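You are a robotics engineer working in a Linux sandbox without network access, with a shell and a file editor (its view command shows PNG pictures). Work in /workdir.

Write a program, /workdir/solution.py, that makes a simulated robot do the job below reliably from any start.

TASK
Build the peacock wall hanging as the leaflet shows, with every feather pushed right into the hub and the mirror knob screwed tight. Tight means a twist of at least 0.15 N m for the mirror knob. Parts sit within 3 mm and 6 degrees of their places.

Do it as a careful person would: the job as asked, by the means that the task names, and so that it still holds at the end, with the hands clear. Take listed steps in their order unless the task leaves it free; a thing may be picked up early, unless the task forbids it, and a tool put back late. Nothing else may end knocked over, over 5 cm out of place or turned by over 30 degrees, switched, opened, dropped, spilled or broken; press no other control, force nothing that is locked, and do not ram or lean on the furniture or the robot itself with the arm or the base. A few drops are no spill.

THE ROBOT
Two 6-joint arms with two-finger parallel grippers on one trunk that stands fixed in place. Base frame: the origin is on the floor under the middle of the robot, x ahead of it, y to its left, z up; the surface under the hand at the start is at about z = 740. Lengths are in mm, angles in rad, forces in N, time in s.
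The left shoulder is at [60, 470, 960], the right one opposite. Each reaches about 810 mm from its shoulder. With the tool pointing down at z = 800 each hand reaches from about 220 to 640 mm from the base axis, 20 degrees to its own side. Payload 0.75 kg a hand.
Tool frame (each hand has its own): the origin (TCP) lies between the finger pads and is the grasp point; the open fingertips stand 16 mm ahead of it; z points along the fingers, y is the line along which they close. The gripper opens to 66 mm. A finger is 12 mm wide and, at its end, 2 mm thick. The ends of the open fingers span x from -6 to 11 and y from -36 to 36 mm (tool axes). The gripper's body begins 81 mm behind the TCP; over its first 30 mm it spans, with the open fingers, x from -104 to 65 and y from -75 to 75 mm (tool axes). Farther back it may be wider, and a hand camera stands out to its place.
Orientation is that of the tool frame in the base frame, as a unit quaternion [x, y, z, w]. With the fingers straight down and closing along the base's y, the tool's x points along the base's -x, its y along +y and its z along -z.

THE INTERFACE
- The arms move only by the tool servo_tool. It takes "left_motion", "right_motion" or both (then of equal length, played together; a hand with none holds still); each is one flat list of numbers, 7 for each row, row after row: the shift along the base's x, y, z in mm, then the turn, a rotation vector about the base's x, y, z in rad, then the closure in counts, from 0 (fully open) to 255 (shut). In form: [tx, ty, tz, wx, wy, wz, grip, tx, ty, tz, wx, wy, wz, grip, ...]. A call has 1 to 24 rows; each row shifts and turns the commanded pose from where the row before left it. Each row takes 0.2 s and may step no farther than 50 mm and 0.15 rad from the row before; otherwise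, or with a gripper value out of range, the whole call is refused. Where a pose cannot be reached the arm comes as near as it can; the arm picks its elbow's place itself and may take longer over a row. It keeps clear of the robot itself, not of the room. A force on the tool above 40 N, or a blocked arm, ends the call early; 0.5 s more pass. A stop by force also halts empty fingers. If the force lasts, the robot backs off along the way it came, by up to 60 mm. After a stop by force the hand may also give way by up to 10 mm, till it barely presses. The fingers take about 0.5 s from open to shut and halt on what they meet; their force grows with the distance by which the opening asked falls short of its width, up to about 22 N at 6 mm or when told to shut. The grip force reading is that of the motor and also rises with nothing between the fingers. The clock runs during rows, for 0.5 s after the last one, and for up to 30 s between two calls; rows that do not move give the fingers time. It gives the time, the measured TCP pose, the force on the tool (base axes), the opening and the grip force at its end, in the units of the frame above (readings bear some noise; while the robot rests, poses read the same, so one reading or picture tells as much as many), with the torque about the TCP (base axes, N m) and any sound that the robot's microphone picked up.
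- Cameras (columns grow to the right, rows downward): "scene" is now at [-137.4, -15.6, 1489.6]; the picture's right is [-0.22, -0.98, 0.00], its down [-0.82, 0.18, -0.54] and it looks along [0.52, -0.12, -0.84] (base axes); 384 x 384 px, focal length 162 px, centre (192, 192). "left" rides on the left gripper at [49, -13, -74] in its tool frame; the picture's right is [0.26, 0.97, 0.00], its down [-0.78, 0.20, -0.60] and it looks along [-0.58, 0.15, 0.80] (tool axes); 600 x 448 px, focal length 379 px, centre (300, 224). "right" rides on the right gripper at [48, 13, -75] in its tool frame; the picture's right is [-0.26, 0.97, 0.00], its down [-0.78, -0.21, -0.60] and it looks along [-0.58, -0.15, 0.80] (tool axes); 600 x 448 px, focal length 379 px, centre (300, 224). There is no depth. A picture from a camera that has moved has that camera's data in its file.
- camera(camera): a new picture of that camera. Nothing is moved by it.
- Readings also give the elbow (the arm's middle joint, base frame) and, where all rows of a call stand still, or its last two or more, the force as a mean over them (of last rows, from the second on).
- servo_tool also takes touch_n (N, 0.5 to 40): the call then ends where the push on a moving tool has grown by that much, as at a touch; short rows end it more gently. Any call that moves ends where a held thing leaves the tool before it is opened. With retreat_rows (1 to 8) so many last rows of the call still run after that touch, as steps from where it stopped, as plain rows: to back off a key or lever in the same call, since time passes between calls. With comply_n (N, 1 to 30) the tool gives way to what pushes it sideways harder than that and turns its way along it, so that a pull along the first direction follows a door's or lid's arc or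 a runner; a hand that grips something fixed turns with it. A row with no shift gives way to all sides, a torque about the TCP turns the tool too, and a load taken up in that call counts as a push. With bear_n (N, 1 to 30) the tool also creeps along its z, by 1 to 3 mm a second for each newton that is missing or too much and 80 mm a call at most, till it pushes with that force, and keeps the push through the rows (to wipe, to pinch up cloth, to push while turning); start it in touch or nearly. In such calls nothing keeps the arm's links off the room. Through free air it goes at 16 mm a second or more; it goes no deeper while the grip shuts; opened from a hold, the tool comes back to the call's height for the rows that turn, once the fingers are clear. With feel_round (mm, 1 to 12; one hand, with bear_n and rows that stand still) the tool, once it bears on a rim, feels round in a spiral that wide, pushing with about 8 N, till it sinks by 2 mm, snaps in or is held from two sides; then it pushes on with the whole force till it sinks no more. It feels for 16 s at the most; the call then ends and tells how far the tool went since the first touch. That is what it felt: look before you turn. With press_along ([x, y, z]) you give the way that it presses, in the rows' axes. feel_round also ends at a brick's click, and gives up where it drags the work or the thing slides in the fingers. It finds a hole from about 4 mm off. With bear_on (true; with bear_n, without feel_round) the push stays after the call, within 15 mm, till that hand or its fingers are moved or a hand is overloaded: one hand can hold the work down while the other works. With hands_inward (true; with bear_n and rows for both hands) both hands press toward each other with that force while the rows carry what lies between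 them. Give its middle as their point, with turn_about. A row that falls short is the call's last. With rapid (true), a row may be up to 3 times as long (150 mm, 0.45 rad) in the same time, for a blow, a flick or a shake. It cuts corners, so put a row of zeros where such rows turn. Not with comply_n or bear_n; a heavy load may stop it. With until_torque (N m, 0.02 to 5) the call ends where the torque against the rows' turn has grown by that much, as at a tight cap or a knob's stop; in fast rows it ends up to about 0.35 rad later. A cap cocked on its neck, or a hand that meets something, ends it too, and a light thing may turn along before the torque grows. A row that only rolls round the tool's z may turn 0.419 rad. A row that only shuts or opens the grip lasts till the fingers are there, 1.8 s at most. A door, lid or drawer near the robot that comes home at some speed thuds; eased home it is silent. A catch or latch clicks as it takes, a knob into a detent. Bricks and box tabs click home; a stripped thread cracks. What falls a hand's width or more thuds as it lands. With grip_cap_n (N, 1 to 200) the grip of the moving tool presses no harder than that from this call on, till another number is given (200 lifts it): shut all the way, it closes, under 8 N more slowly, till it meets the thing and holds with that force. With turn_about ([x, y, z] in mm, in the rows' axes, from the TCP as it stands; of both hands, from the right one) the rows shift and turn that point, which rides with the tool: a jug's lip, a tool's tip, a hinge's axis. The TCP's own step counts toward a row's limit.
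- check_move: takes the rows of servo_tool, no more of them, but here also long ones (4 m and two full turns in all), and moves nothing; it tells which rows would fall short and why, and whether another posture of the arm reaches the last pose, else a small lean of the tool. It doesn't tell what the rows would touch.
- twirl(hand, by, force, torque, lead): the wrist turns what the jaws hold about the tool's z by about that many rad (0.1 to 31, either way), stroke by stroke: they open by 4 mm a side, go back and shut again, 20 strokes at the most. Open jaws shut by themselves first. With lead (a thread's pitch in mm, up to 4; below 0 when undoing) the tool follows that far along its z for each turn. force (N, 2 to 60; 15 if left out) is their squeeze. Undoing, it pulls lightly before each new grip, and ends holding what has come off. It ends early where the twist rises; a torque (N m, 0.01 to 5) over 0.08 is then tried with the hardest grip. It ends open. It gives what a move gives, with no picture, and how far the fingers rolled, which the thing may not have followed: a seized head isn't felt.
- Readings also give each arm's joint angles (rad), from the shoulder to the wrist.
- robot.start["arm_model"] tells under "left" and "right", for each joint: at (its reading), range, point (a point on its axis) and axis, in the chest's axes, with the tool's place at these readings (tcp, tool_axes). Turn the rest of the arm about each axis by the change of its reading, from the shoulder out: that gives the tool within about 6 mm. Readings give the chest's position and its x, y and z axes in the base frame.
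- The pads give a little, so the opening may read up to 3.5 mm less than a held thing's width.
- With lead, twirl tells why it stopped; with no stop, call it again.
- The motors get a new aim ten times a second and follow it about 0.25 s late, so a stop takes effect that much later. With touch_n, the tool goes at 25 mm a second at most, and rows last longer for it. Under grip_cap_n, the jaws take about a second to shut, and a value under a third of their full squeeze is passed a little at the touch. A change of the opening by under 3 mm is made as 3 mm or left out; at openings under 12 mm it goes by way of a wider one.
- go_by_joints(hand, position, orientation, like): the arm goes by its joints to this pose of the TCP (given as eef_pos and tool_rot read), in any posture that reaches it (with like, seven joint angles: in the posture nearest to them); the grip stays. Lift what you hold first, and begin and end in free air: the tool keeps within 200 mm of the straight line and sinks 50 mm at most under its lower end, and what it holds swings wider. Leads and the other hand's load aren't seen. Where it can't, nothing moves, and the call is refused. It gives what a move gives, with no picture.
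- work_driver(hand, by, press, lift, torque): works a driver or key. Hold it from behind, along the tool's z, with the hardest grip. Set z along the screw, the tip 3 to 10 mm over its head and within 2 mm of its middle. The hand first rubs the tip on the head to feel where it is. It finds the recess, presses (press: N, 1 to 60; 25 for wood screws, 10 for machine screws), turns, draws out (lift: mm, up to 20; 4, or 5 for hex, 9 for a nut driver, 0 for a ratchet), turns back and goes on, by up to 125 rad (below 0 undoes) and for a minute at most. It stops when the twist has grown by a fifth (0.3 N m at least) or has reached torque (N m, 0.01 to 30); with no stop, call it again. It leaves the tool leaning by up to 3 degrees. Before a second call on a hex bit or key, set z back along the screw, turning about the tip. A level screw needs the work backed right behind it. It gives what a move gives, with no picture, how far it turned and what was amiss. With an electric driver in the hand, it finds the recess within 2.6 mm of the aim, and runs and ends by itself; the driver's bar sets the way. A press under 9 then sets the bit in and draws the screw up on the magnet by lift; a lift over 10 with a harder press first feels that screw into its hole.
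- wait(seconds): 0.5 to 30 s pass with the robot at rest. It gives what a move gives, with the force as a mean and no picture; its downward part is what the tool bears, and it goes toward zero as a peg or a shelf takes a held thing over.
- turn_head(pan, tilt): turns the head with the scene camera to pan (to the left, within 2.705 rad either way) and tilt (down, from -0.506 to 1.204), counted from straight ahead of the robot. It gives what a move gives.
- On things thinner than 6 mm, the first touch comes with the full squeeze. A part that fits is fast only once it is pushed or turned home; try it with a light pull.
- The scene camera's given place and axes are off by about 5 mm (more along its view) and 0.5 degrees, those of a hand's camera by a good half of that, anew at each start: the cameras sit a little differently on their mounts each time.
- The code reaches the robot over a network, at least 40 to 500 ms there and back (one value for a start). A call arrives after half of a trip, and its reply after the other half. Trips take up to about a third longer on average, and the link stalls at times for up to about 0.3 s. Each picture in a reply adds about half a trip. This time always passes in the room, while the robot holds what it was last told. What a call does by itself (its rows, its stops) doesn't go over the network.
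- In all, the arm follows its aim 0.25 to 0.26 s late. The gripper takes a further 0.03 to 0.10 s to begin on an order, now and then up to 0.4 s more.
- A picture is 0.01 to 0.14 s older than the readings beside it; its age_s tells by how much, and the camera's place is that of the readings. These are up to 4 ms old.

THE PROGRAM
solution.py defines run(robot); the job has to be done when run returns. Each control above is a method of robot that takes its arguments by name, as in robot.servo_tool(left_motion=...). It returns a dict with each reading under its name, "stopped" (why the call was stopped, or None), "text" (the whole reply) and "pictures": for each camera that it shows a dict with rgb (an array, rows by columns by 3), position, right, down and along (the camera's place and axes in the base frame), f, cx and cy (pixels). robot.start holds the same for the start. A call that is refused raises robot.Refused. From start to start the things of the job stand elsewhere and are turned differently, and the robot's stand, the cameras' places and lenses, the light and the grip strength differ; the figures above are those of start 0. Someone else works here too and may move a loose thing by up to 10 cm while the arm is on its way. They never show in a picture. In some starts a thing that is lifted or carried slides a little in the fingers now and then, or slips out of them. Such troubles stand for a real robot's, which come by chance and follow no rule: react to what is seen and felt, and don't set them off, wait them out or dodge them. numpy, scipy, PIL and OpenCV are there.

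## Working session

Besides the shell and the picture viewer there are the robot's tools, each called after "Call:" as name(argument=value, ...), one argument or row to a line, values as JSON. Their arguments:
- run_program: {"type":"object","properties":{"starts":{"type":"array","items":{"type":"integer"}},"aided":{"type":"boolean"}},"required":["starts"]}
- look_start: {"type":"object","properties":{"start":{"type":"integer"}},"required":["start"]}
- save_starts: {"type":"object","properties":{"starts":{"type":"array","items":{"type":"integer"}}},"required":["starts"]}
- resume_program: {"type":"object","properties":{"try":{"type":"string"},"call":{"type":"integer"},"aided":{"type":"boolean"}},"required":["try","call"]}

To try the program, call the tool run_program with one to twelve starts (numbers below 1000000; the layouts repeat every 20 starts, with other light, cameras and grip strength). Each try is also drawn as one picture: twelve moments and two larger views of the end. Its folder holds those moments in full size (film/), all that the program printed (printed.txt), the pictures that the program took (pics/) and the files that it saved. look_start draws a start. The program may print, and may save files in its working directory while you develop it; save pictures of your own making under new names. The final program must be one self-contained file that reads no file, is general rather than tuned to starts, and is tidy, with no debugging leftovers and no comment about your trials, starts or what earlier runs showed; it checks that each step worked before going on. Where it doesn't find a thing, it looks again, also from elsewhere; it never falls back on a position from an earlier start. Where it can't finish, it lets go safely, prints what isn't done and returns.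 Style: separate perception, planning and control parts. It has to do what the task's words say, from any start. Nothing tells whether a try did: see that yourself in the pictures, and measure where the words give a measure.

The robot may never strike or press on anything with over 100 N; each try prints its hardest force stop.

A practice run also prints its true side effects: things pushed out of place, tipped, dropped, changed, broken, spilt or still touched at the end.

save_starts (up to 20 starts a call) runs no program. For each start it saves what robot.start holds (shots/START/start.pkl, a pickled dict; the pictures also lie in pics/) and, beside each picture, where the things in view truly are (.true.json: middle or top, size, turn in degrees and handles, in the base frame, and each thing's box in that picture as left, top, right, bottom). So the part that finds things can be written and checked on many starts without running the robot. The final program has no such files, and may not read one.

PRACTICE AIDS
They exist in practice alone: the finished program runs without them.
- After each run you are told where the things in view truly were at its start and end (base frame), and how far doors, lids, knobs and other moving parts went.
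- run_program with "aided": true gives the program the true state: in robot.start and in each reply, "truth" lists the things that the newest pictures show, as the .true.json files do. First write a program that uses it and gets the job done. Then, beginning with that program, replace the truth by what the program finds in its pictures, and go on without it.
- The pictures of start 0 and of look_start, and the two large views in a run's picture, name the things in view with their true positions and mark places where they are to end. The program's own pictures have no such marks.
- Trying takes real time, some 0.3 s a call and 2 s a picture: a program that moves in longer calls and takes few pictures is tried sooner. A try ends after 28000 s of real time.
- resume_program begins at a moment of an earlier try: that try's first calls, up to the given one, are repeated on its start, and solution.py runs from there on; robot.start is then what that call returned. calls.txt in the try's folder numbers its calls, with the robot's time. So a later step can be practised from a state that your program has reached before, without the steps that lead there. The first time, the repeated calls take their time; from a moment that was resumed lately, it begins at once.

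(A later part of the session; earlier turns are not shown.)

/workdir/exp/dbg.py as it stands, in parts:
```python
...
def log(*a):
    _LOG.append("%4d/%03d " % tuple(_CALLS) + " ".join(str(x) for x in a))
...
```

Call:
resume_program(
  try="024_start3",
  call=598,
  aided=true,
)

```text
start 3: the program ran to its end; ended at 1224 s after 63 calls; force stops 0; side effects: none; picture: runs/026_start3/film.png
truly, at the start (base frame, mm): peacock board middle [481.0, 7.0, 766.0], turned 5.0 degrees; long feather middle [369.0, 314.0, 750.0], turned -82.0 degrees; short feather middle [400.0, -266.0, 750.0], turned 0.0 degrees; long feather middle [427.0, 322.0, 750.0], turned -82.0 degrees; short feather middle [400.0, -322.0, 750.0], turned 0.0 degrees; long feather middle [484.0, 330.0, 750.0], turned -82.0 degrees; short feather middle [400.0, -378.0, 750.0], turned 0.0 degrees; long feather middle [542.0, 338.0, 750.0], turned -82.0 degrees; short feather middle [400.0, -434.0, 750.0], turned 0.0 degrees; long feather middle [599.0, 346.0, 750.0], turned -82.0 degrees; peacock wing middle [487.0, -268.0, 750.0], turned -176.0 degrees; peacock wing middle [599.0, -303.0, 750.0], turned -90.0 degrees; peacock body middle [577.0, -417.0, 750.0], turned -90.0 degrees; mirror knob middle [474.0, -416.0, 752.0], turned -90.0 degrees; long feather tray middle [484.0, 330.0, 746.0], turned -82.0 degrees; peacock piece tray middle [500.0, -350.0, 746.0], turned -90.0 degrees
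truly, at the end (base frame, mm): peacock board middle [379.0, 52.0, 766.0], turned -12.0 degrees; long feather middle [328.0, 85.0, 755.0], turned 119.0 degrees; long feather middle [437.0, 59.0, 755.0], turned 37.0 degrees; short feather middle [405.0, 63.0, 755.0], turned 56.0 degrees; short feather middle [322.0, 51.0, 755.0], turned 137.0 degrees; long feather middle [388.0, 94.0, 755.0], turned 78.0 degrees; short feather middle [361.0, 71.0, 755.0], turned 97.0 degrees; long feather middle [290.0, 39.0, 755.0], turned 159.0 degrees; peacock wing middle [336.0, -2.0, 770.0], turned -12.0 degrees; peacock wing middle [397.0, -15.0, 770.0], turned -12.0 degrees; peacock body middle [373.0, 22.0, 780.0], turned -12.0 degrees; mirror knob middle [367.0, -4.0, 792.0], turned -113.0 degrees; long feather tray middle [484.0, 330.0, 746.0], turned -82.0 degrees; peacock piece tray middle [500.0, -350.0, 746.0], turned -90.0 degrees; peacock leaflet middle [814.0, 56.0, 873.0], turned -84.0 degrees

{} moves 0 [661, 3] real 373 cpu 1
```

```bash
cd /workdir && cat > dev/kn.sh <<'EOF'
#!/bin/bash
# compact knob log
grep " roll \|holding\|  knob \|peak\|truth\|PRINT S" runs/$1/log.txt | sed "s/np.float[0-9]*//g; s/'//g; s/  */ /g" | awk '$2=="roll"{printf "%s ", substr($5,2); last=$0; n=1; next} {if(n) print "\n   last:" last; n=0; print substr($0,1,150)} END{if(n) print "\n   last:" last}'
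EOF
chmod +x dev/kn.sh; dev/kn.sh 026_start3
```

```text
 601/000 holding [436.9 133.4 763.7 | 76.7 -121.5 27.9] [-0.6 0.9 0.8 | 0.1 0.3 -0.3] [-6.1, 5.4, 26.4]
 605/001 knob [-0.3 -0.2 1.5 | -0.7 0.9 0.0] board moved [-0.1 0.2 -0.0 | 0.0 0.0 -0.1]
.06 .10 .05 .10 .10 .12 .15 .15 .08 
   last: 616/001 roll 5.40 twist 0.08 [7.9, 11.5, -3.0] 25.8 [0.1 -0.3 -1.0 | -0.0 0.1 1.1]
 616/001 peak 0.04999999999999999
 616/001 truth [(board, [377.0, 53.0, 766.0], -11.0), ( knob, [366.0, -3.0, 793.0], -17.0)]
 621/002 knob [-0.3 -0.1 0.6 | -0.5 0.9 0.0] board moved [1.0 -1.1 -0.0 | 0.0 0.0 -0.3]
.13 .06 .11 .06 .06 .10 .07 .14 .11 .08 .13 .11 .10 .12 .17 .19 .17 .30 .34 .54 .46 .48 .28 
   last: 646/002 roll 3.45 twist 0.28 [0.1, 3.7, -2.0] 24.8 [-6.3 -1.0 0.3 | -1.0 0.6 1.7]
 646/002 peak 0.43000000000000005
 646/002 truth [(board, [378.0, 52.0, 766.0], -12.0), ( knob, [367.0, -4.0, 792.0], 35.0)]
 651/003 knob [-0.2 -0.0 0.7 | -0.4 0.9 -0.0] board moved [0.5 -0.1 0.0 | 0.0 0.0 -0.6]
.32 .25 .05 
   last: 656/003 roll 0.45 twist 0.05 [-4.4, -6.2, 2.6] 24.8 [1.7 -0.2 -0.1 | 0.2 -0.4 0.9]
 656/003 peak 0.2
 656/003 truth [(board, [379.0, 52.0, 766.0], -12.0), ( knob, [367.0, -4.0, 792.0], -113.0)]
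```

```bash
cd /workdir && cat build.sh && wc -l src/* && ls runs | tail -20 && cat src/10_geometry.py src/20_models.py
```

```text
#!/bin/bash
cd /workdir
if [ "$1" = final ]; then cat src/*.py | grep -v '# DBG$' > solution.py; else cat src/*.py exp/am.py $1 exp/dbg.py > solution.py; fi
python3 -m py_compile solution.py && rm -rf __pycache__
   175 src/10_geometry.py
   372 src/20_models.py
   524 src/30_perception.py
   367 src/40_planning.py
   438 src/50_control.py
   229 src/60_job.py
  2105 total
012_start2
013_start0
014_start0
015_start0
016_start13
016_start9
017_start13
018_start13
019_start0
019_start9
020_start0
021_start0
022_start0
022_start13
022_start3
022_start9
023_start3
024_start3
025_start3
026_start3
"""Builds the peacock wall hanging: nine feathers, two wings, the body and the mirror knob.

Parts of this file: geometry, models of the things, perception, planning, control, the job.
Lengths are in mm, angles in rad, forces in N. A pose is a 4 x 4 matrix.
"""
from collections import Counter
from copy import copy
from functools import cache, cached_property
from itertools import product

import cv2
import numpy as np
from scipy import fft
from scipy.optimize import linear_sum_assignment
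from scipy.spatial.transform import Rotation

# ======================================================================================
# Geometry
# ======================================================================================

UP = np.array([0.0, 0.0, 1.0])
DEG = np.pi / 180


def rot(vector):
    return cv2.Rodrigues(np.asarray(vector, float))[0]


def rot_x(angle):
    c, s = np.cos(angle), np.sin(angle)
    return np.array([[1, 0, 0], [0, c, -s], [0, s, c]])


def rot_y(angle):
    c, s = np.cos(angle), np.sin(angle)
    return np.array([[c, 0, s], [0, 1, 0], [-s, 0, c]])


def rot_z(angle):
    c, s = np.cos(angle), np.sin(angle)
    return np.array([[c, -s, 0], [s, c, 0], [0, 0, 1]])


def rotvec(matrix):
    return Rotation.from_matrix(matrix[:3, :3]).as_rotvec()


def pose(position=(0, 0, 0), rotation=np.eye(3)):
    result = np.eye(4)
    result[:3, :3] = rotation
    result[:3, 3] = position
    return result


def flat(x, y, z=0.0, yaw=0.0):
    return pose((x, y, z), rot_z(yaw))


def downward(position, yaw):
    """A tool that points down, its camera looking toward yaw."""
    return pose(position, rot_z(yaw) * (-1, 1, -1))


def inverse(frame):
    return pose(-frame[:3, 3] @ frame[:3, :3], frame[:3, :3].T)


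def apply(frame, points):
    return np.asarray(points, float) @ frame[:3, :3].T + frame[:3, 3]


def shifted(frame, by):
    return pose(frame[:3, 3] + by, frame[:3, :3])


def raised(frame, by):
    return shifted(frame, UP * by)


def step_between(a, b):
    """The shift and the turn, in the outer frame's axes, that take pose a to pose b."""
    return np.r_[b[:3, 3] - a[:3, 3], rotvec(b[:3, :3] @ a[:3, :3].T)]


def stepped(frame, step):
    return pose(frame[:3, 3] + step[:3], rot(step[3:]) @ frame[:3, :3])


def yaw_of(frame):
    return np.arctan2(frame[1, 0] - frame[0, 1], frame[0, 0] + frame[1, 1])


def wrap(angle):
    return (angle + np.pi) % (2 * np.pi) - np.pi


def heading(angle):
    return np.array([np.cos(angle), np.sin(angle), 0.0])


def norm(vector):
    return float(np.linalg.norm(vector))


def nearest_rotation(matrix):
    u, _, vt = np.linalg.svd(matrix)
    return u @ vt


def derivative(function, at):
    value = function(at)
    return np.stack([(function(at + 1e-5 * unit) - value) / 1e-5 for unit in np.eye(len(at))], 1)


def joints_of(seven):
    """The six real joints out of the seven that the readings list."""
    return np.asarray(seven, float)[[0, 1, 3, 4, 5, 6]]


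class Linkage:
    """Kinematics of one arm: waist, shoulder, elbow and a spherical wrist."""

    def __init__(self, start, side):
        model = start["arm_model"][side]
        points, at = joints_of(model["point"]), joints_of(model["at"])
        self.sense = np.sign(model["axis"][0][2])
        self.limits = joints_of(model["range"])
        self.shoulder = np.asarray(start["chest position"]) + points[1]
        self.upper = (points[2] - points[1]) @ rot_z(self.sense * at[0]) @ rot_y(at[1]) * [1, 0, 1]
        self.forearm = norm(points[4] - points[2])
        self.hand = norm(model["tcp"] - points[4])

    def polar(self, point):
        """The bearing and the level distance of a point from the shoulder."""
        x, y = (point - self.shoulder)[:2]
        return np.arctan2(y, x), np.hypot(x, y)

    def allows(self, q, margin=0.0):
        return np.all(q > self.limits[:, 0] + margin) and np.all(q < self.limits[:, 1] - margin)

    def chain(self, q):
        """The tool's pose, and the places and axes of the joints."""
        waist = rot_z(self.sense * q[0])
        elbow = self.shoulder + waist @ rot_y(q[1]) @ self.upper
        forearm = waist @ rot_y(q[1] + q[2])
        wrist = elbow + forearm[:, 2] * self.forearm
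        rolled = forearm @ rot_z(self.sense * q[3])
        tool = rolled @ rot_y(q[4]) @ rot_z(self.sense * q[5])
        places = np.array([self.shoulder, self.shoulder, elbow, wrist, wrist, wrist])
        axes = np.array([UP * self.sense, waist[:, 1], waist[:, 1], forearm[:, 2] * self.sense,
                         rolled[:, 1], tool[:, 2] * self.sense])
        return pose(wrist + tool[:, 2] * self.hand, tool), places, axes

    def forward(self, q):
        return self.chain(q)[0]

    def jacobian(self, q):
        tool, places, axes = self.chain(q)
        return np.vstack([np.cross(axes, tool[:3, 3] - places).T, axes.T])

    def solve(self, tool):
        """The elbow-up joint angles for a tool pose, or None if it is too far."""
        x, y, z = tool[:3, 3] - tool[:3, 2] * self.hand - self.shoulder
        a, b, crank = norm(self.upper), self.forearm, np.arctan2(self.upper[0], self.upper[2])
        cosine = (x * x + y * y + z * z - a * a - b * b) / (2 * a * b)
        if abs(cosine) > 1:
            return None
        bend, bearing = np.arccos(cosine), np.arctan2(y, x)
        lift = np.arctan2(np.hypot(x, y), z) - np.arctan2(b * np.sin(bend), a + b * cosine)
        m = (rot_z(bearing) @ rot_y(lift + bend)).T @ tool[:3, :3]
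        return np.array([self.sense * bearing, lift - crank, bend + crank,
                         self.sense * np.arctan2(m[1, 2], m[0, 2]), np.arccos(np.clip(m[2, 2], -1, 1)),
                         self.sense * np.arctan2(m[2, 1], -m[2, 0])])


# ======================================================================================
# Models of the things
# ======================================================================================

COLOURS = dict(
    cream=(225, 212, 178), gold=(192, 152, 60), green=(52, 122, 68), teal=(46, 130, 131),
    purple=(110, 65, 130), pink=(208, 80, 115), yellow=(230, 184, 44), dot=(120, 100, 65),
    dark=(45, 20, 12), grey=(170, 170, 170), orange=(218, 102, 44), blue=(52, 72, 156),
    white=(230, 230, 225), black=(45, 45, 45), mirror=(125, 118, 112), wood=(185, 145, 105),
    straw=(181, 161, 105))

TABLE_Z = 740.0
STAND_FRONT = 178.0
STAND_TOP = 825.0
TRAY_HALF = np.array([155.0, 125.0])
TRAY_FLOOR = 5.0
TRAY_HEIGHT = 12.0
LEAFLET_HALF_WIDTH = 210.0
LEAFLET_HEIGHT = 300.0
LEAFLET_LEAN = 0.3
BOARD_THICKNESS = 10.0
PART_THICKNESS = 10.0
HUB_RADIUS = 51.7
HUB_HEIGHT = 14.6
SLOT_END = 32.0
KNOB_RADIUS = 13.5
KNOB_HEIGHT = 14.0
STUD = np.array([0.0, -12.0])
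STUD_TOP = 43.0
DOWEL = np.array([0.0, 22.0])
DOWEL_TOP = 33.0
WING_PEGS = np.array([[22.0, -6.0], [26.0, -26.0]])
PEG_TOP = 23.6
BARE_SPOTS = [(x * side, y) for x, y in ((45, 124), (114, 66), (130, -42), (105, -46)) for side in (1, -1)]

LONG_FEATHER = dict(
    half=[(0, 2.9), (3.1, 3.5), (61.2, 3.5), (70.3, 8.1), (82.2, 13.1), (87.1, 14.6), (91.3, 15.2),
          (95.1, 14.2), (100, 10.8), (104.5, 5.8), (106, 2.2)],
    colour="green", quill=75,
    eye=[("yellow", 90.1, 12.9, 10.8), ("orange", 89.7, 9.2, 7.7), ("blue", 88.6, 6.0, 4.9)])
SHORT_FEATHER = dict(
    half=[(0, 2.6), (2.8, 3.4), (29, 3.4), (37.6, 7.4), (45.1, 10.5), (49.2, 11.7), (52.7, 12),
          (55.7, 11), (59.1, 8.3), (62.6, 4.3), (64, 1.4)],
    colour="teal", quill=39,
    eye=[("yellow", 51.1, 10.5, 8.7), ("pink", 50.7, 7.5, 6.3), ("blue", 49.6, 4.7, 3.8)])
FEATHER_MARK = 20.55
WING_OUTLINE = [
    (5.5, -5.4), (5.6, -12.7), (7, -19.1), (10, -25.9), (13.8, -30.8), (18.4, -33.8), (24.4, -35.9),
    (33.3, -38.1), (39.1, -39.8), (48.1, -43.5), (53.4, -45), (56.4, -44.6), (57.5, -41.9),
    (56.5, -35.8), (54.2, -27.5), (49.7, -15.7), (45.2, -6.7), (39.5, 1.5), (33.7, 6.6), (28, 9.4),
    (21.2, 11), (15.5, 10.4), (10.8, 7.2), (7, 1.9)]
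WING_STROKES = [
    [(30.3, -1.1), (36.9, -7.7), (43.1, -13.9)], [(32.5, -10.2), (40.4, -16.6), (45.7, -21.9)],
    [(34.4, -19.2), (43.3, -24.8), (48, -29.8)], [(36.5, -28.3), (46.3, -33.2), (50.8, -38)]]
BODY_OUTLINE = [
    (-0.2, -42), (4.3, -40.7), (10.1, -36.1), (15.6, -29.3), (18.4, -22.6), (20.1, -14.1), (19.5, -5.3),
    (17, 3.3), (13.7, 10.8), (9.4, 18.2), (9.2, 28.1), (7.9, 35.6), (4.8, 46.9), (5.3, 49.9),
    (9.3, 54.5), (21.5, 56.8), (22.2, 58.8), (10.6, 63), (7.6, 68.2), (2, 71), (-4.2, 70.3),
    (-9.3, 66.1), (-11, 60.6), (-10, 55.5), (-10.9, 45.3), (-9.2, 38), (-6.8, 28.8), (-6.8, 21.5),
    (-12.5, 12.8), (-16.5, 4.4), (-19.4, -5), (-20, -13.6), (-18.6, -21.8), (-15.1, -29.9),
    (-10, -36.3), (-4.7, -40.5)]
BODY_DOTS = [(2.3, -37.7), (6.3, -34.9), (9.7, -31.4), (12.5, -27.4), (14.5, -22.9), (15.8, -18.2),
             (16.4, -13.4), (16.3, -8.5), (15.4, -3.6), (14, 1), (12.2, 5.6), (10.1, 10)]


def ellipse(centre, a, b=None, start=0, end=360, count=24):
    angles = np.linspace(start, end, count, endpoint=end - start < 360) * DEG
    return np.c_[a * np.cos(angles), (b or a) * np.sin(angles)] + centre


def rectangle(a, b):
    return np.array([(a, -b), (a, b), (-a, b), (-a, -b)], float)


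def slot_angle(slot):
    return (10 + 20 * slot) * DEG


class Prism:
    """An upright solid, kept as a map of the distance from its outline."""
    CELL = 0.5
    BORDER = 24

    def __init__(self, outline, bottom, top):
        self.outline, self.bottom, self.top = np.asarray(outline, float), bottom, top
        self.corner = self.outline.min(0) - self.BORDER
        size = np.ceil((np.ptp(self.outline, axis=0) + 2 * self.BORDER) / self.CELL).astype(int)
        inside = np.zeros(size[::-1], np.uint8)
        corners = np.round(((self.outline - self.corner) / self.CELL - 0.5) * 16).astype(np.int32)
        cv2.fillPoly(inside, [corners], 1, shift=4)
        self.map = self.CELL * (cv2.distanceTransform(1 - inside, cv2.DIST_L2, 5)
                                - cv2.distanceTransform(inside, cv2.DIST_L2, 5))

    def distance(self, points):
        """How far points lie outside of the outline, seen from above; below 0 inside."""
        cells = np.clip((points[..., :2] - self.corner) / self.CELL, 0, np.array(self.map.shape[::-1]) - 1)
        cells = cells.astype(int)
        return self.map[cells[..., 1], cells[..., 0]]


class Shape:
    """What a thing looks like: samples of its edges, coloured patches and solids."""
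    EDGE = np.dtype([("point", float, 3), ("tangent", float, 3), ("contrast", float, 3),
                     ("width", float), ("wall", float)])

    def __init__(self, name, ground="grey"):
        self.name, self.ground = name, ground
        self.edges = np.zeros(0, self.EDGE)
        self.patches = []
        self.solids = []
        self.outline, self.middle, self.round = None, np.zeros(3), False

    def add_edges(self, points, tangents, left, right, width=0.0, wall=0.0):
        """Steps from the colour left to right, or with a width, lines of right on left."""
        edges = np.zeros(len(points), self.EDGE)
        edges["point"], edges["width"], edges["wall"] = points, width, wall
        edges["tangent"] = tangents / np.linalg.norm(tangents, axis=-1, keepdims=True)
        edges["contrast"] = np.log(np.add(COLOURS[right], 12.0) / np.add(COLOURS[left], 12.0))
        self.edges = np.r_[self.edges, edges]

    def add_path(self, corners, z, left, right, closed=False, step=2.5, **style):
        corners = np.c_[corners, np.full(len(corners), z)]
        for a, b in list(zip(corners, np.roll(corners, -1, 0)))[:None if closed else -1]:
            count = max(1, round(norm(b - a) / step))
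            self.add_edges(a + np.outer((np.arange(count) + 0.5) / count, b - a), b - a, left, right, **style)

    def add_oval(self, centre, a, b, z, inner, outer, count=16, **style):
        ring = ellipse((0, 0), a, b, count=count)
        tangents = np.c_[-ring[:, 1] * a / b, ring[:, 0] * b / a, np.zeros(count)]
        self.add_edges(np.c_[ring + centre, np.full(count, z)], tangents, inner, outer, **style)
        self.add_patch(ellipse(centre, a, b), z, inner)

    def add_dots(self, centres, z, ground, colour, width):
        for tangent in np.eye(3)[:2]:
            self.add_edges(np.c_[centres, np.full(len(centres), z)], tangent, ground, colour, width=width)

    def add_patch(self, outline, z, colour):
        self.patches.append((colour, np.c_[outline, np.full(len(outline), z)]))

    def add_solid(self, outline, bottom, top):
        if not self.solids:
            self.outline = np.array(outline, float)
            self.middle = np.r_[(self.outline.min(0) + self.outline.max(0)) / 2, top]
        self.solids.append((Prism(outline, bottom, top), np.eye(4)))

    def add_slab(self, outline, colour, ground="grey"):
        self.add_path(outline, PART_THICKNESS, colour, ground, closed=True, wall=PART_THICKNESS)
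        self.add_patch(outline, PART_THICKNESS, colour)
        self.add_solid(outline, 0, PART_THICKNESS)

    @cached_property
    def rim(self):
        """Points all round the outline, at the level of the origin."""
        ends = zip(self.outline, np.roll(self.outline, -1, 0))
        points = np.vstack([np.linspace(a, b, 1 + int(norm(b - a) / 10), endpoint=False) for a, b in ends])
        return np.c_[points, np.zeros(len(points))]

    def joined(self, other, at, firmly):
        """This shape with another one on it, whose edges count only if it sits there firmly."""
        result = copy(self)
        edges = other.edges[:None if firmly else 0].copy()
        edges["point"], edges["tangent"] = apply(at, edges["point"]), edges["tangent"] @ at[:3, :3].T
        result.edges = np.r_[self.edges, edges]
        result.patches = self.patches + [(colour, apply(at, outline)) for colour, outline in other.patches]
        result.solids = self.solids + [(prism, at @ frame) for prism, frame in other.solids]
        return result


def feather_shape(name, half, colour, quill, eye):
    """Its origin lies under the stem's tip, and x runs to the head."""
    shape, z, half = Shape(name), PART_THICKNESS, np.array(half, float)
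    shape.add_slab(np.r_[half * [1, -1], half[::-1]], colour)
    shape.add_path([(FEATHER_MARK, -3), (FEATHER_MARK, 3)], z, colour, "white", step=2, width=1.2)
    shape.add_path([(23, 0), (quill, 0)], z, colour, "yellow", width=1.0)
    for inner, x, a, b in eye:
        shape.add_oval((x, 0), a, b, z, inner, colour, count=20)
        colour = inner
    return shape


def wing_shape(name, side):
    """Its frame is that of the board when it sits in its place."""
    shape, z, mirror = Shape(name), PART_THICKNESS, np.array([side, 1])
    shape.add_slab((WING_OUTLINE * mirror)[::side], "orange", "straw")
    for stroke in WING_STROKES:
        shape.add_path(stroke * mirror, z, "orange", "yellow", width=1.3)
        shape.add_patch(np.r_[np.add(stroke, 0.4), np.add(stroke, -0.4)[::-1]] * mirror, z, "yellow")
    for peg in WING_PEGS:
        shape.add_oval(peg * mirror, 3.2, 3.2, z, "dark", "orange", count=12)
    return shape


def body_shape():
    """Its frame is that of the board when it sits in its place."""
    shape, z = Shape("body"), PART_THICKNESS
    shape.add_slab(BODY_OUTLINE, "blue")
    for pin in (STUD, DOWEL):
        shape.add_oval(pin, 3.1, 3.1, z, "dark", "blue", count=12)
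    shape.add_oval((2.1, 62.1), 3.5, 3.5, z, "white", "blue", count=10)
    shape.add_path([(-7.5, 38.2), (6.9, 40.1)], z, "blue", "yellow", width=2.0)
    shape.add_path([(11.5, 54.6), (11.5, 63.1)], z, "blue", "yellow")
    shape.add_patch([(11.5, 55), (22, 57), (22, 59), (11.5, 62.6)], z, "yellow")
    shape.add_dots(np.r_[BODY_DOTS, np.multiply(BODY_DOTS, [-1, 1])], z, "blue", "teal", 1.8)
    return shape


def knob_shape():
    shape = Shape("knob")
    shape.round = True
    shape.add_solid(ellipse((0, 0), KNOB_RADIUS), 0, KNOB_HEIGHT)
    shape.add_oval((0, 0), 13.2, 13.2, KNOB_HEIGHT, "gold", "grey", count=36, wall=KNOB_HEIGHT)
    shape.add_oval((0, 0), 8.85, 8.85, KNOB_HEIGHT, "mirror", "gold", count=48)
    return shape


def board_shape():
    """Its origin is the hub's centre on the board's face, and y runs up the middle of the fan."""
    shape = Shape("board", "wood")
    edge = np.r_[ellipse((0, 0), 148, end=180, count=61), [(-148, -50), (-140, -58), (140, -58), (148, -50)]]
    shape.add_solid(edge, -BOARD_THICKNESS, 0)
    shape.add_patch(edge, 0, "cream")
    border = np.r_[[(144.15, -48)], ellipse((0, 0), 144.2, end=180, count=91), [(-144.15, -48)]]
    for line in (border, [(-135, -54.33), (135, -54.33)]):
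        shape.add_path(line, 0, "cream", "purple", step=5, width=2.5)
    for side in (1, -1):
        shape.add_patch(ellipse((111.8 * side, -25.9), 16), 0, "pink")
        shape.add_oval((111.8 * side, -25.9), 4.85, 4.85, 0, "yellow", "cream", count=10)
    hub = np.r_[ellipse((0, 0), HUB_RADIUS, end=180, count=46), [(-35.8, -39.8), (35.8, -39.8)]]
    shape.add_solid(hub, 0, HUB_HEIGHT)
    shape.add_patch(hub, HUB_HEIGHT, "gold")
    shape.add_path(hub[:46], HUB_HEIGHT, "gold", "cream", step=3.5, wall=np.nan)
    shape.add_path(np.roll(hub, -45, 0)[:4], HUB_HEIGHT, "gold", "cream", step=3.5, wall=np.nan)
    for slot in range(9):
        axes, colour = rot_z(slot_angle(slot))[:2, :2].T, "teal" if slot % 2 else "green"
        for line in ([(37.5, -3.43), (50, -3.43)], [(50, 3.43), (37.5, 3.43)], [(36.05, 2.4), (36.05, -2.4)]):
            shape.add_path(line @ axes, HUB_HEIGHT, colour, "gold", step=2)
        shape.add_patch([(36, -3.4), (51.5, -3.4), (51.5, 3.4), (36, 3.4)] @ axes, HUB_HEIGHT, colour)
        shape.add_dots([(57, 0), (63, 0), (69, 0), (75, 0)] @ axes, 0, "cream", "dot", 1.5)
    pins = [(STUD, STUD_TOP), (DOWEL, DOWEL_TOP)]
    for centre, top in pins + [(peg * [side, 1], PEG_TOP) for peg in WING_PEGS for side in (1, -1)]:
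        shape.add_solid(ellipse(centre, 3), HUB_HEIGHT, top)
    return shape


def tray_shape():
    shape, outer, inner = Shape("tray"), rectangle(*TRAY_HALF), rectangle(*TRAY_HALF - 5)
    shape.add_solid(outer, 0, TRAY_FLOOR)
    shape.add_solid(np.r_[outer, outer[:1], inner[:1], inner[::-1]], TRAY_FLOOR, TRAY_HEIGHT)
    shape.add_path(outer, TRAY_HEIGHT, "grey", "wood", closed=True, step=5, wall=TRAY_HEIGHT)
    return shape


def leaflet_shape():
    """A flight of steps round the leaning sheet. Its origin is the middle of its foot, and x runs back."""
    shape = Shape("leaflet")
    for level in np.arange(0, LEAFLET_HEIGHT, 50):
        shape.add_solid(rectangle(100, LEAFLET_HALF_WIDTH) + (100 + level * LEAFLET_LEAN, 0), level, level + 50)
    return shape


def stand_shape():
    shape = Shape("stand")
    shape.add_solid(rectangle(150, 700) + (STAND_FRONT - 150, 0), 0, STAND_TOP)
    return shape


def fingertip_shape(opening):
    """The outlines of both fingers' ends as a hand camera sees them, in the tool frame."""
    shape = Shape("fingers")
    lines = [((12.25, 10.1, -4), (8.1, 2.1, 15.75), np.linspace(0, 0.9, 10)),
             ((8.1, 0, 15.75), (-1.55, -0.15, 15.5), np.linspace(0.15, 0.85, 8)),
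             ((-1.55, -0.15, 15.5), (-8.5, 1.76, -4), np.linspace(0.1, 1.2, 10))]
    for side in (1, -1):
        for a, b, shares in lines:
            a, b = (np.add(end, (0, opening / 2 + 0.08, 0)) * (1, side, 1) for end in (a, b))
            shape.add_edges(a + np.outer(shares, b - a), (b - a) * side, "black", "grey")
    return shape


def finger_corners(opening, side, length=80.0):
    """The corners of one finger's hull up to so far behind its tip, in the tool frame."""
    tip = np.array([(8.1, 0, 15.75), (8.1, 2.1, 15.75), (-1.6, 2.1, 15.5), (-1.6, 0, 15.5)])
    taper = np.array([(0.21, 0, -1), (0.21, 0.41, -1), (-0.36, 0.41, -1), (-0.36, 0.09, -1)])
    return (np.r_[tip, tip + taper * length] + (0, opening / 2, 0)) * (1, side, 1)


@cache
def hand_points(opening):
    """Points all over the fingers, the gripper's body and its camera, in the tool frame."""
    points = [(x, y, z) for x in np.linspace(-104, 75, 6) for y in np.linspace(-75, 75, 5) for z in (-81, -150)]
    points += [(60, y, -70) for y in (-30, 0, 30)]
    for side in (1, -1):
        for length in (0, 3, 6, 9, 14, 20, 30, 45, 62, 80):
            corners = finger_corners(opening, side, length)[4:]
            points += [*corners, *(corners + np.roll(corners, 1, 0)) / 2]
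    return np.array(points)


FINGERTIP = np.array([3.3, 0.0, 15.7])
SHAPES = {shape.name: shape for shape in (
    board_shape(), tray_shape(), leaflet_shape(), stand_shape(),
    feather_shape("short feather", **SHORT_FEATHER), feather_shape("long feather", **LONG_FEATHER),
    wing_shape("right wing", 1), wing_shape("left wing", -1), body_shape(), knob_shape())}


class Seat:
    """Where a part belongs, in the board's frame. A part without pins slides in along its -x.

    gates are the distances from home at which the part meets the slot's mouth or a pin's top.
    """

    def __init__(self, name, place, pins=(), pin_tops=()):
        self.shape, self.place, self.pins, self.slides = SHAPES[name], place, pins, not pins
        self.entry = np.array([1.0, 0, 0]) if self.slides else UP
        self.gates = [HUB_RADIUS - SLOT_END] if self.slides else [top - place[2, 3] for top in pin_tops]

    def before(self, distance, height=0.0, dip=0.0):
        """The place that lies this far back on the way in, lifted and with the tip dipped."""
        return self.place @ pose(self.entry * distance + UP * height, rot_y(-dip))

    def miss(self, place):
        """How far a part is from home: back along the way in, beside it, and turned."""
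        change = inverse(self.place) @ place
        point = np.zeros(3) if self.slides else self.shape.middle
        shift = apply(change, point) - point
        back = shift @ self.entry
        return back, norm(shift - back * self.entry), 0.0 if self.shape.round else norm(rotvec(change))

    def error(self, place):
        """How far a part is from its place in mm, a turn of 2 degrees counting as 1 mm."""
        back, _, turn = self.miss(place)
        middle = apply(place, self.shape.middle) - apply(self.place, self.shape.middle)
        way = self.place[:3, :3] @ self.entry
        return max(np.hypot(max(back + 0.5 * self.slides, 0), norm(middle - (middle @ way) * way)), turn / DEG / 2)

    def aside(self, place, gate):
        """The level miss, in the board's axes, of the stem's tip or of the holes."""
        point = np.r_[self.pins[gate], 0] if self.pins else np.zeros(3)
        shift = (apply(place, point) - apply(self.place, point)) * (1, 1, 0)
        way = self.place[:3, :3] @ self.entry
        return shift - (shift @ way) * way

    def has_taken(self, place, gate=0):
        """Whether a part is past a gate."""
        back, beside, turn = self.miss(place)
        return -4 < back < self.gates[gate] - 2 and beside < 4 and turn < 0.25


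def feather_seats(name, slots):
    return [Seat(name, flat(0, 0, 0, slot_angle(slot)) @ flat(SLOT_END, 0)) for slot in slots]


LEAFLET_STEPS = {
    "the short feathers": feather_seats("short feather", (1, 3, 5, 7)),
    "the long feathers": feather_seats("long feather", (0, 2, 4, 6, 8)),
    "the wings": [Seat(name, flat(0, 0, HUB_HEIGHT), [WING_PEGS.mean(0) * (side, 1)], [PEG_TOP])
                  for name, side in (("right wing", 1), ("left wing", -1))],
    "the body": [Seat("body", flat(0, 0, HUB_HEIGHT + PART_THICKNESS), [STUD, DOWEL], [STUD_TOP, DOWEL_TOP])],
    "the mirror knob": [Seat("knob", flat(*STUD, HUB_HEIGHT + 2 * PART_THICKNESS), [(0, 0)], [STUD_TOP])]}
SEATS = [seat for seats in LEAFLET_STEPS.values() for seat in seats]




@cache
def board_with(seats):
    shape = SHAPES["board"]
    for seat in seats:
        shape = shape.joined(seat.shape, seat.place, firmly=not seat.slides)
    return shape
```

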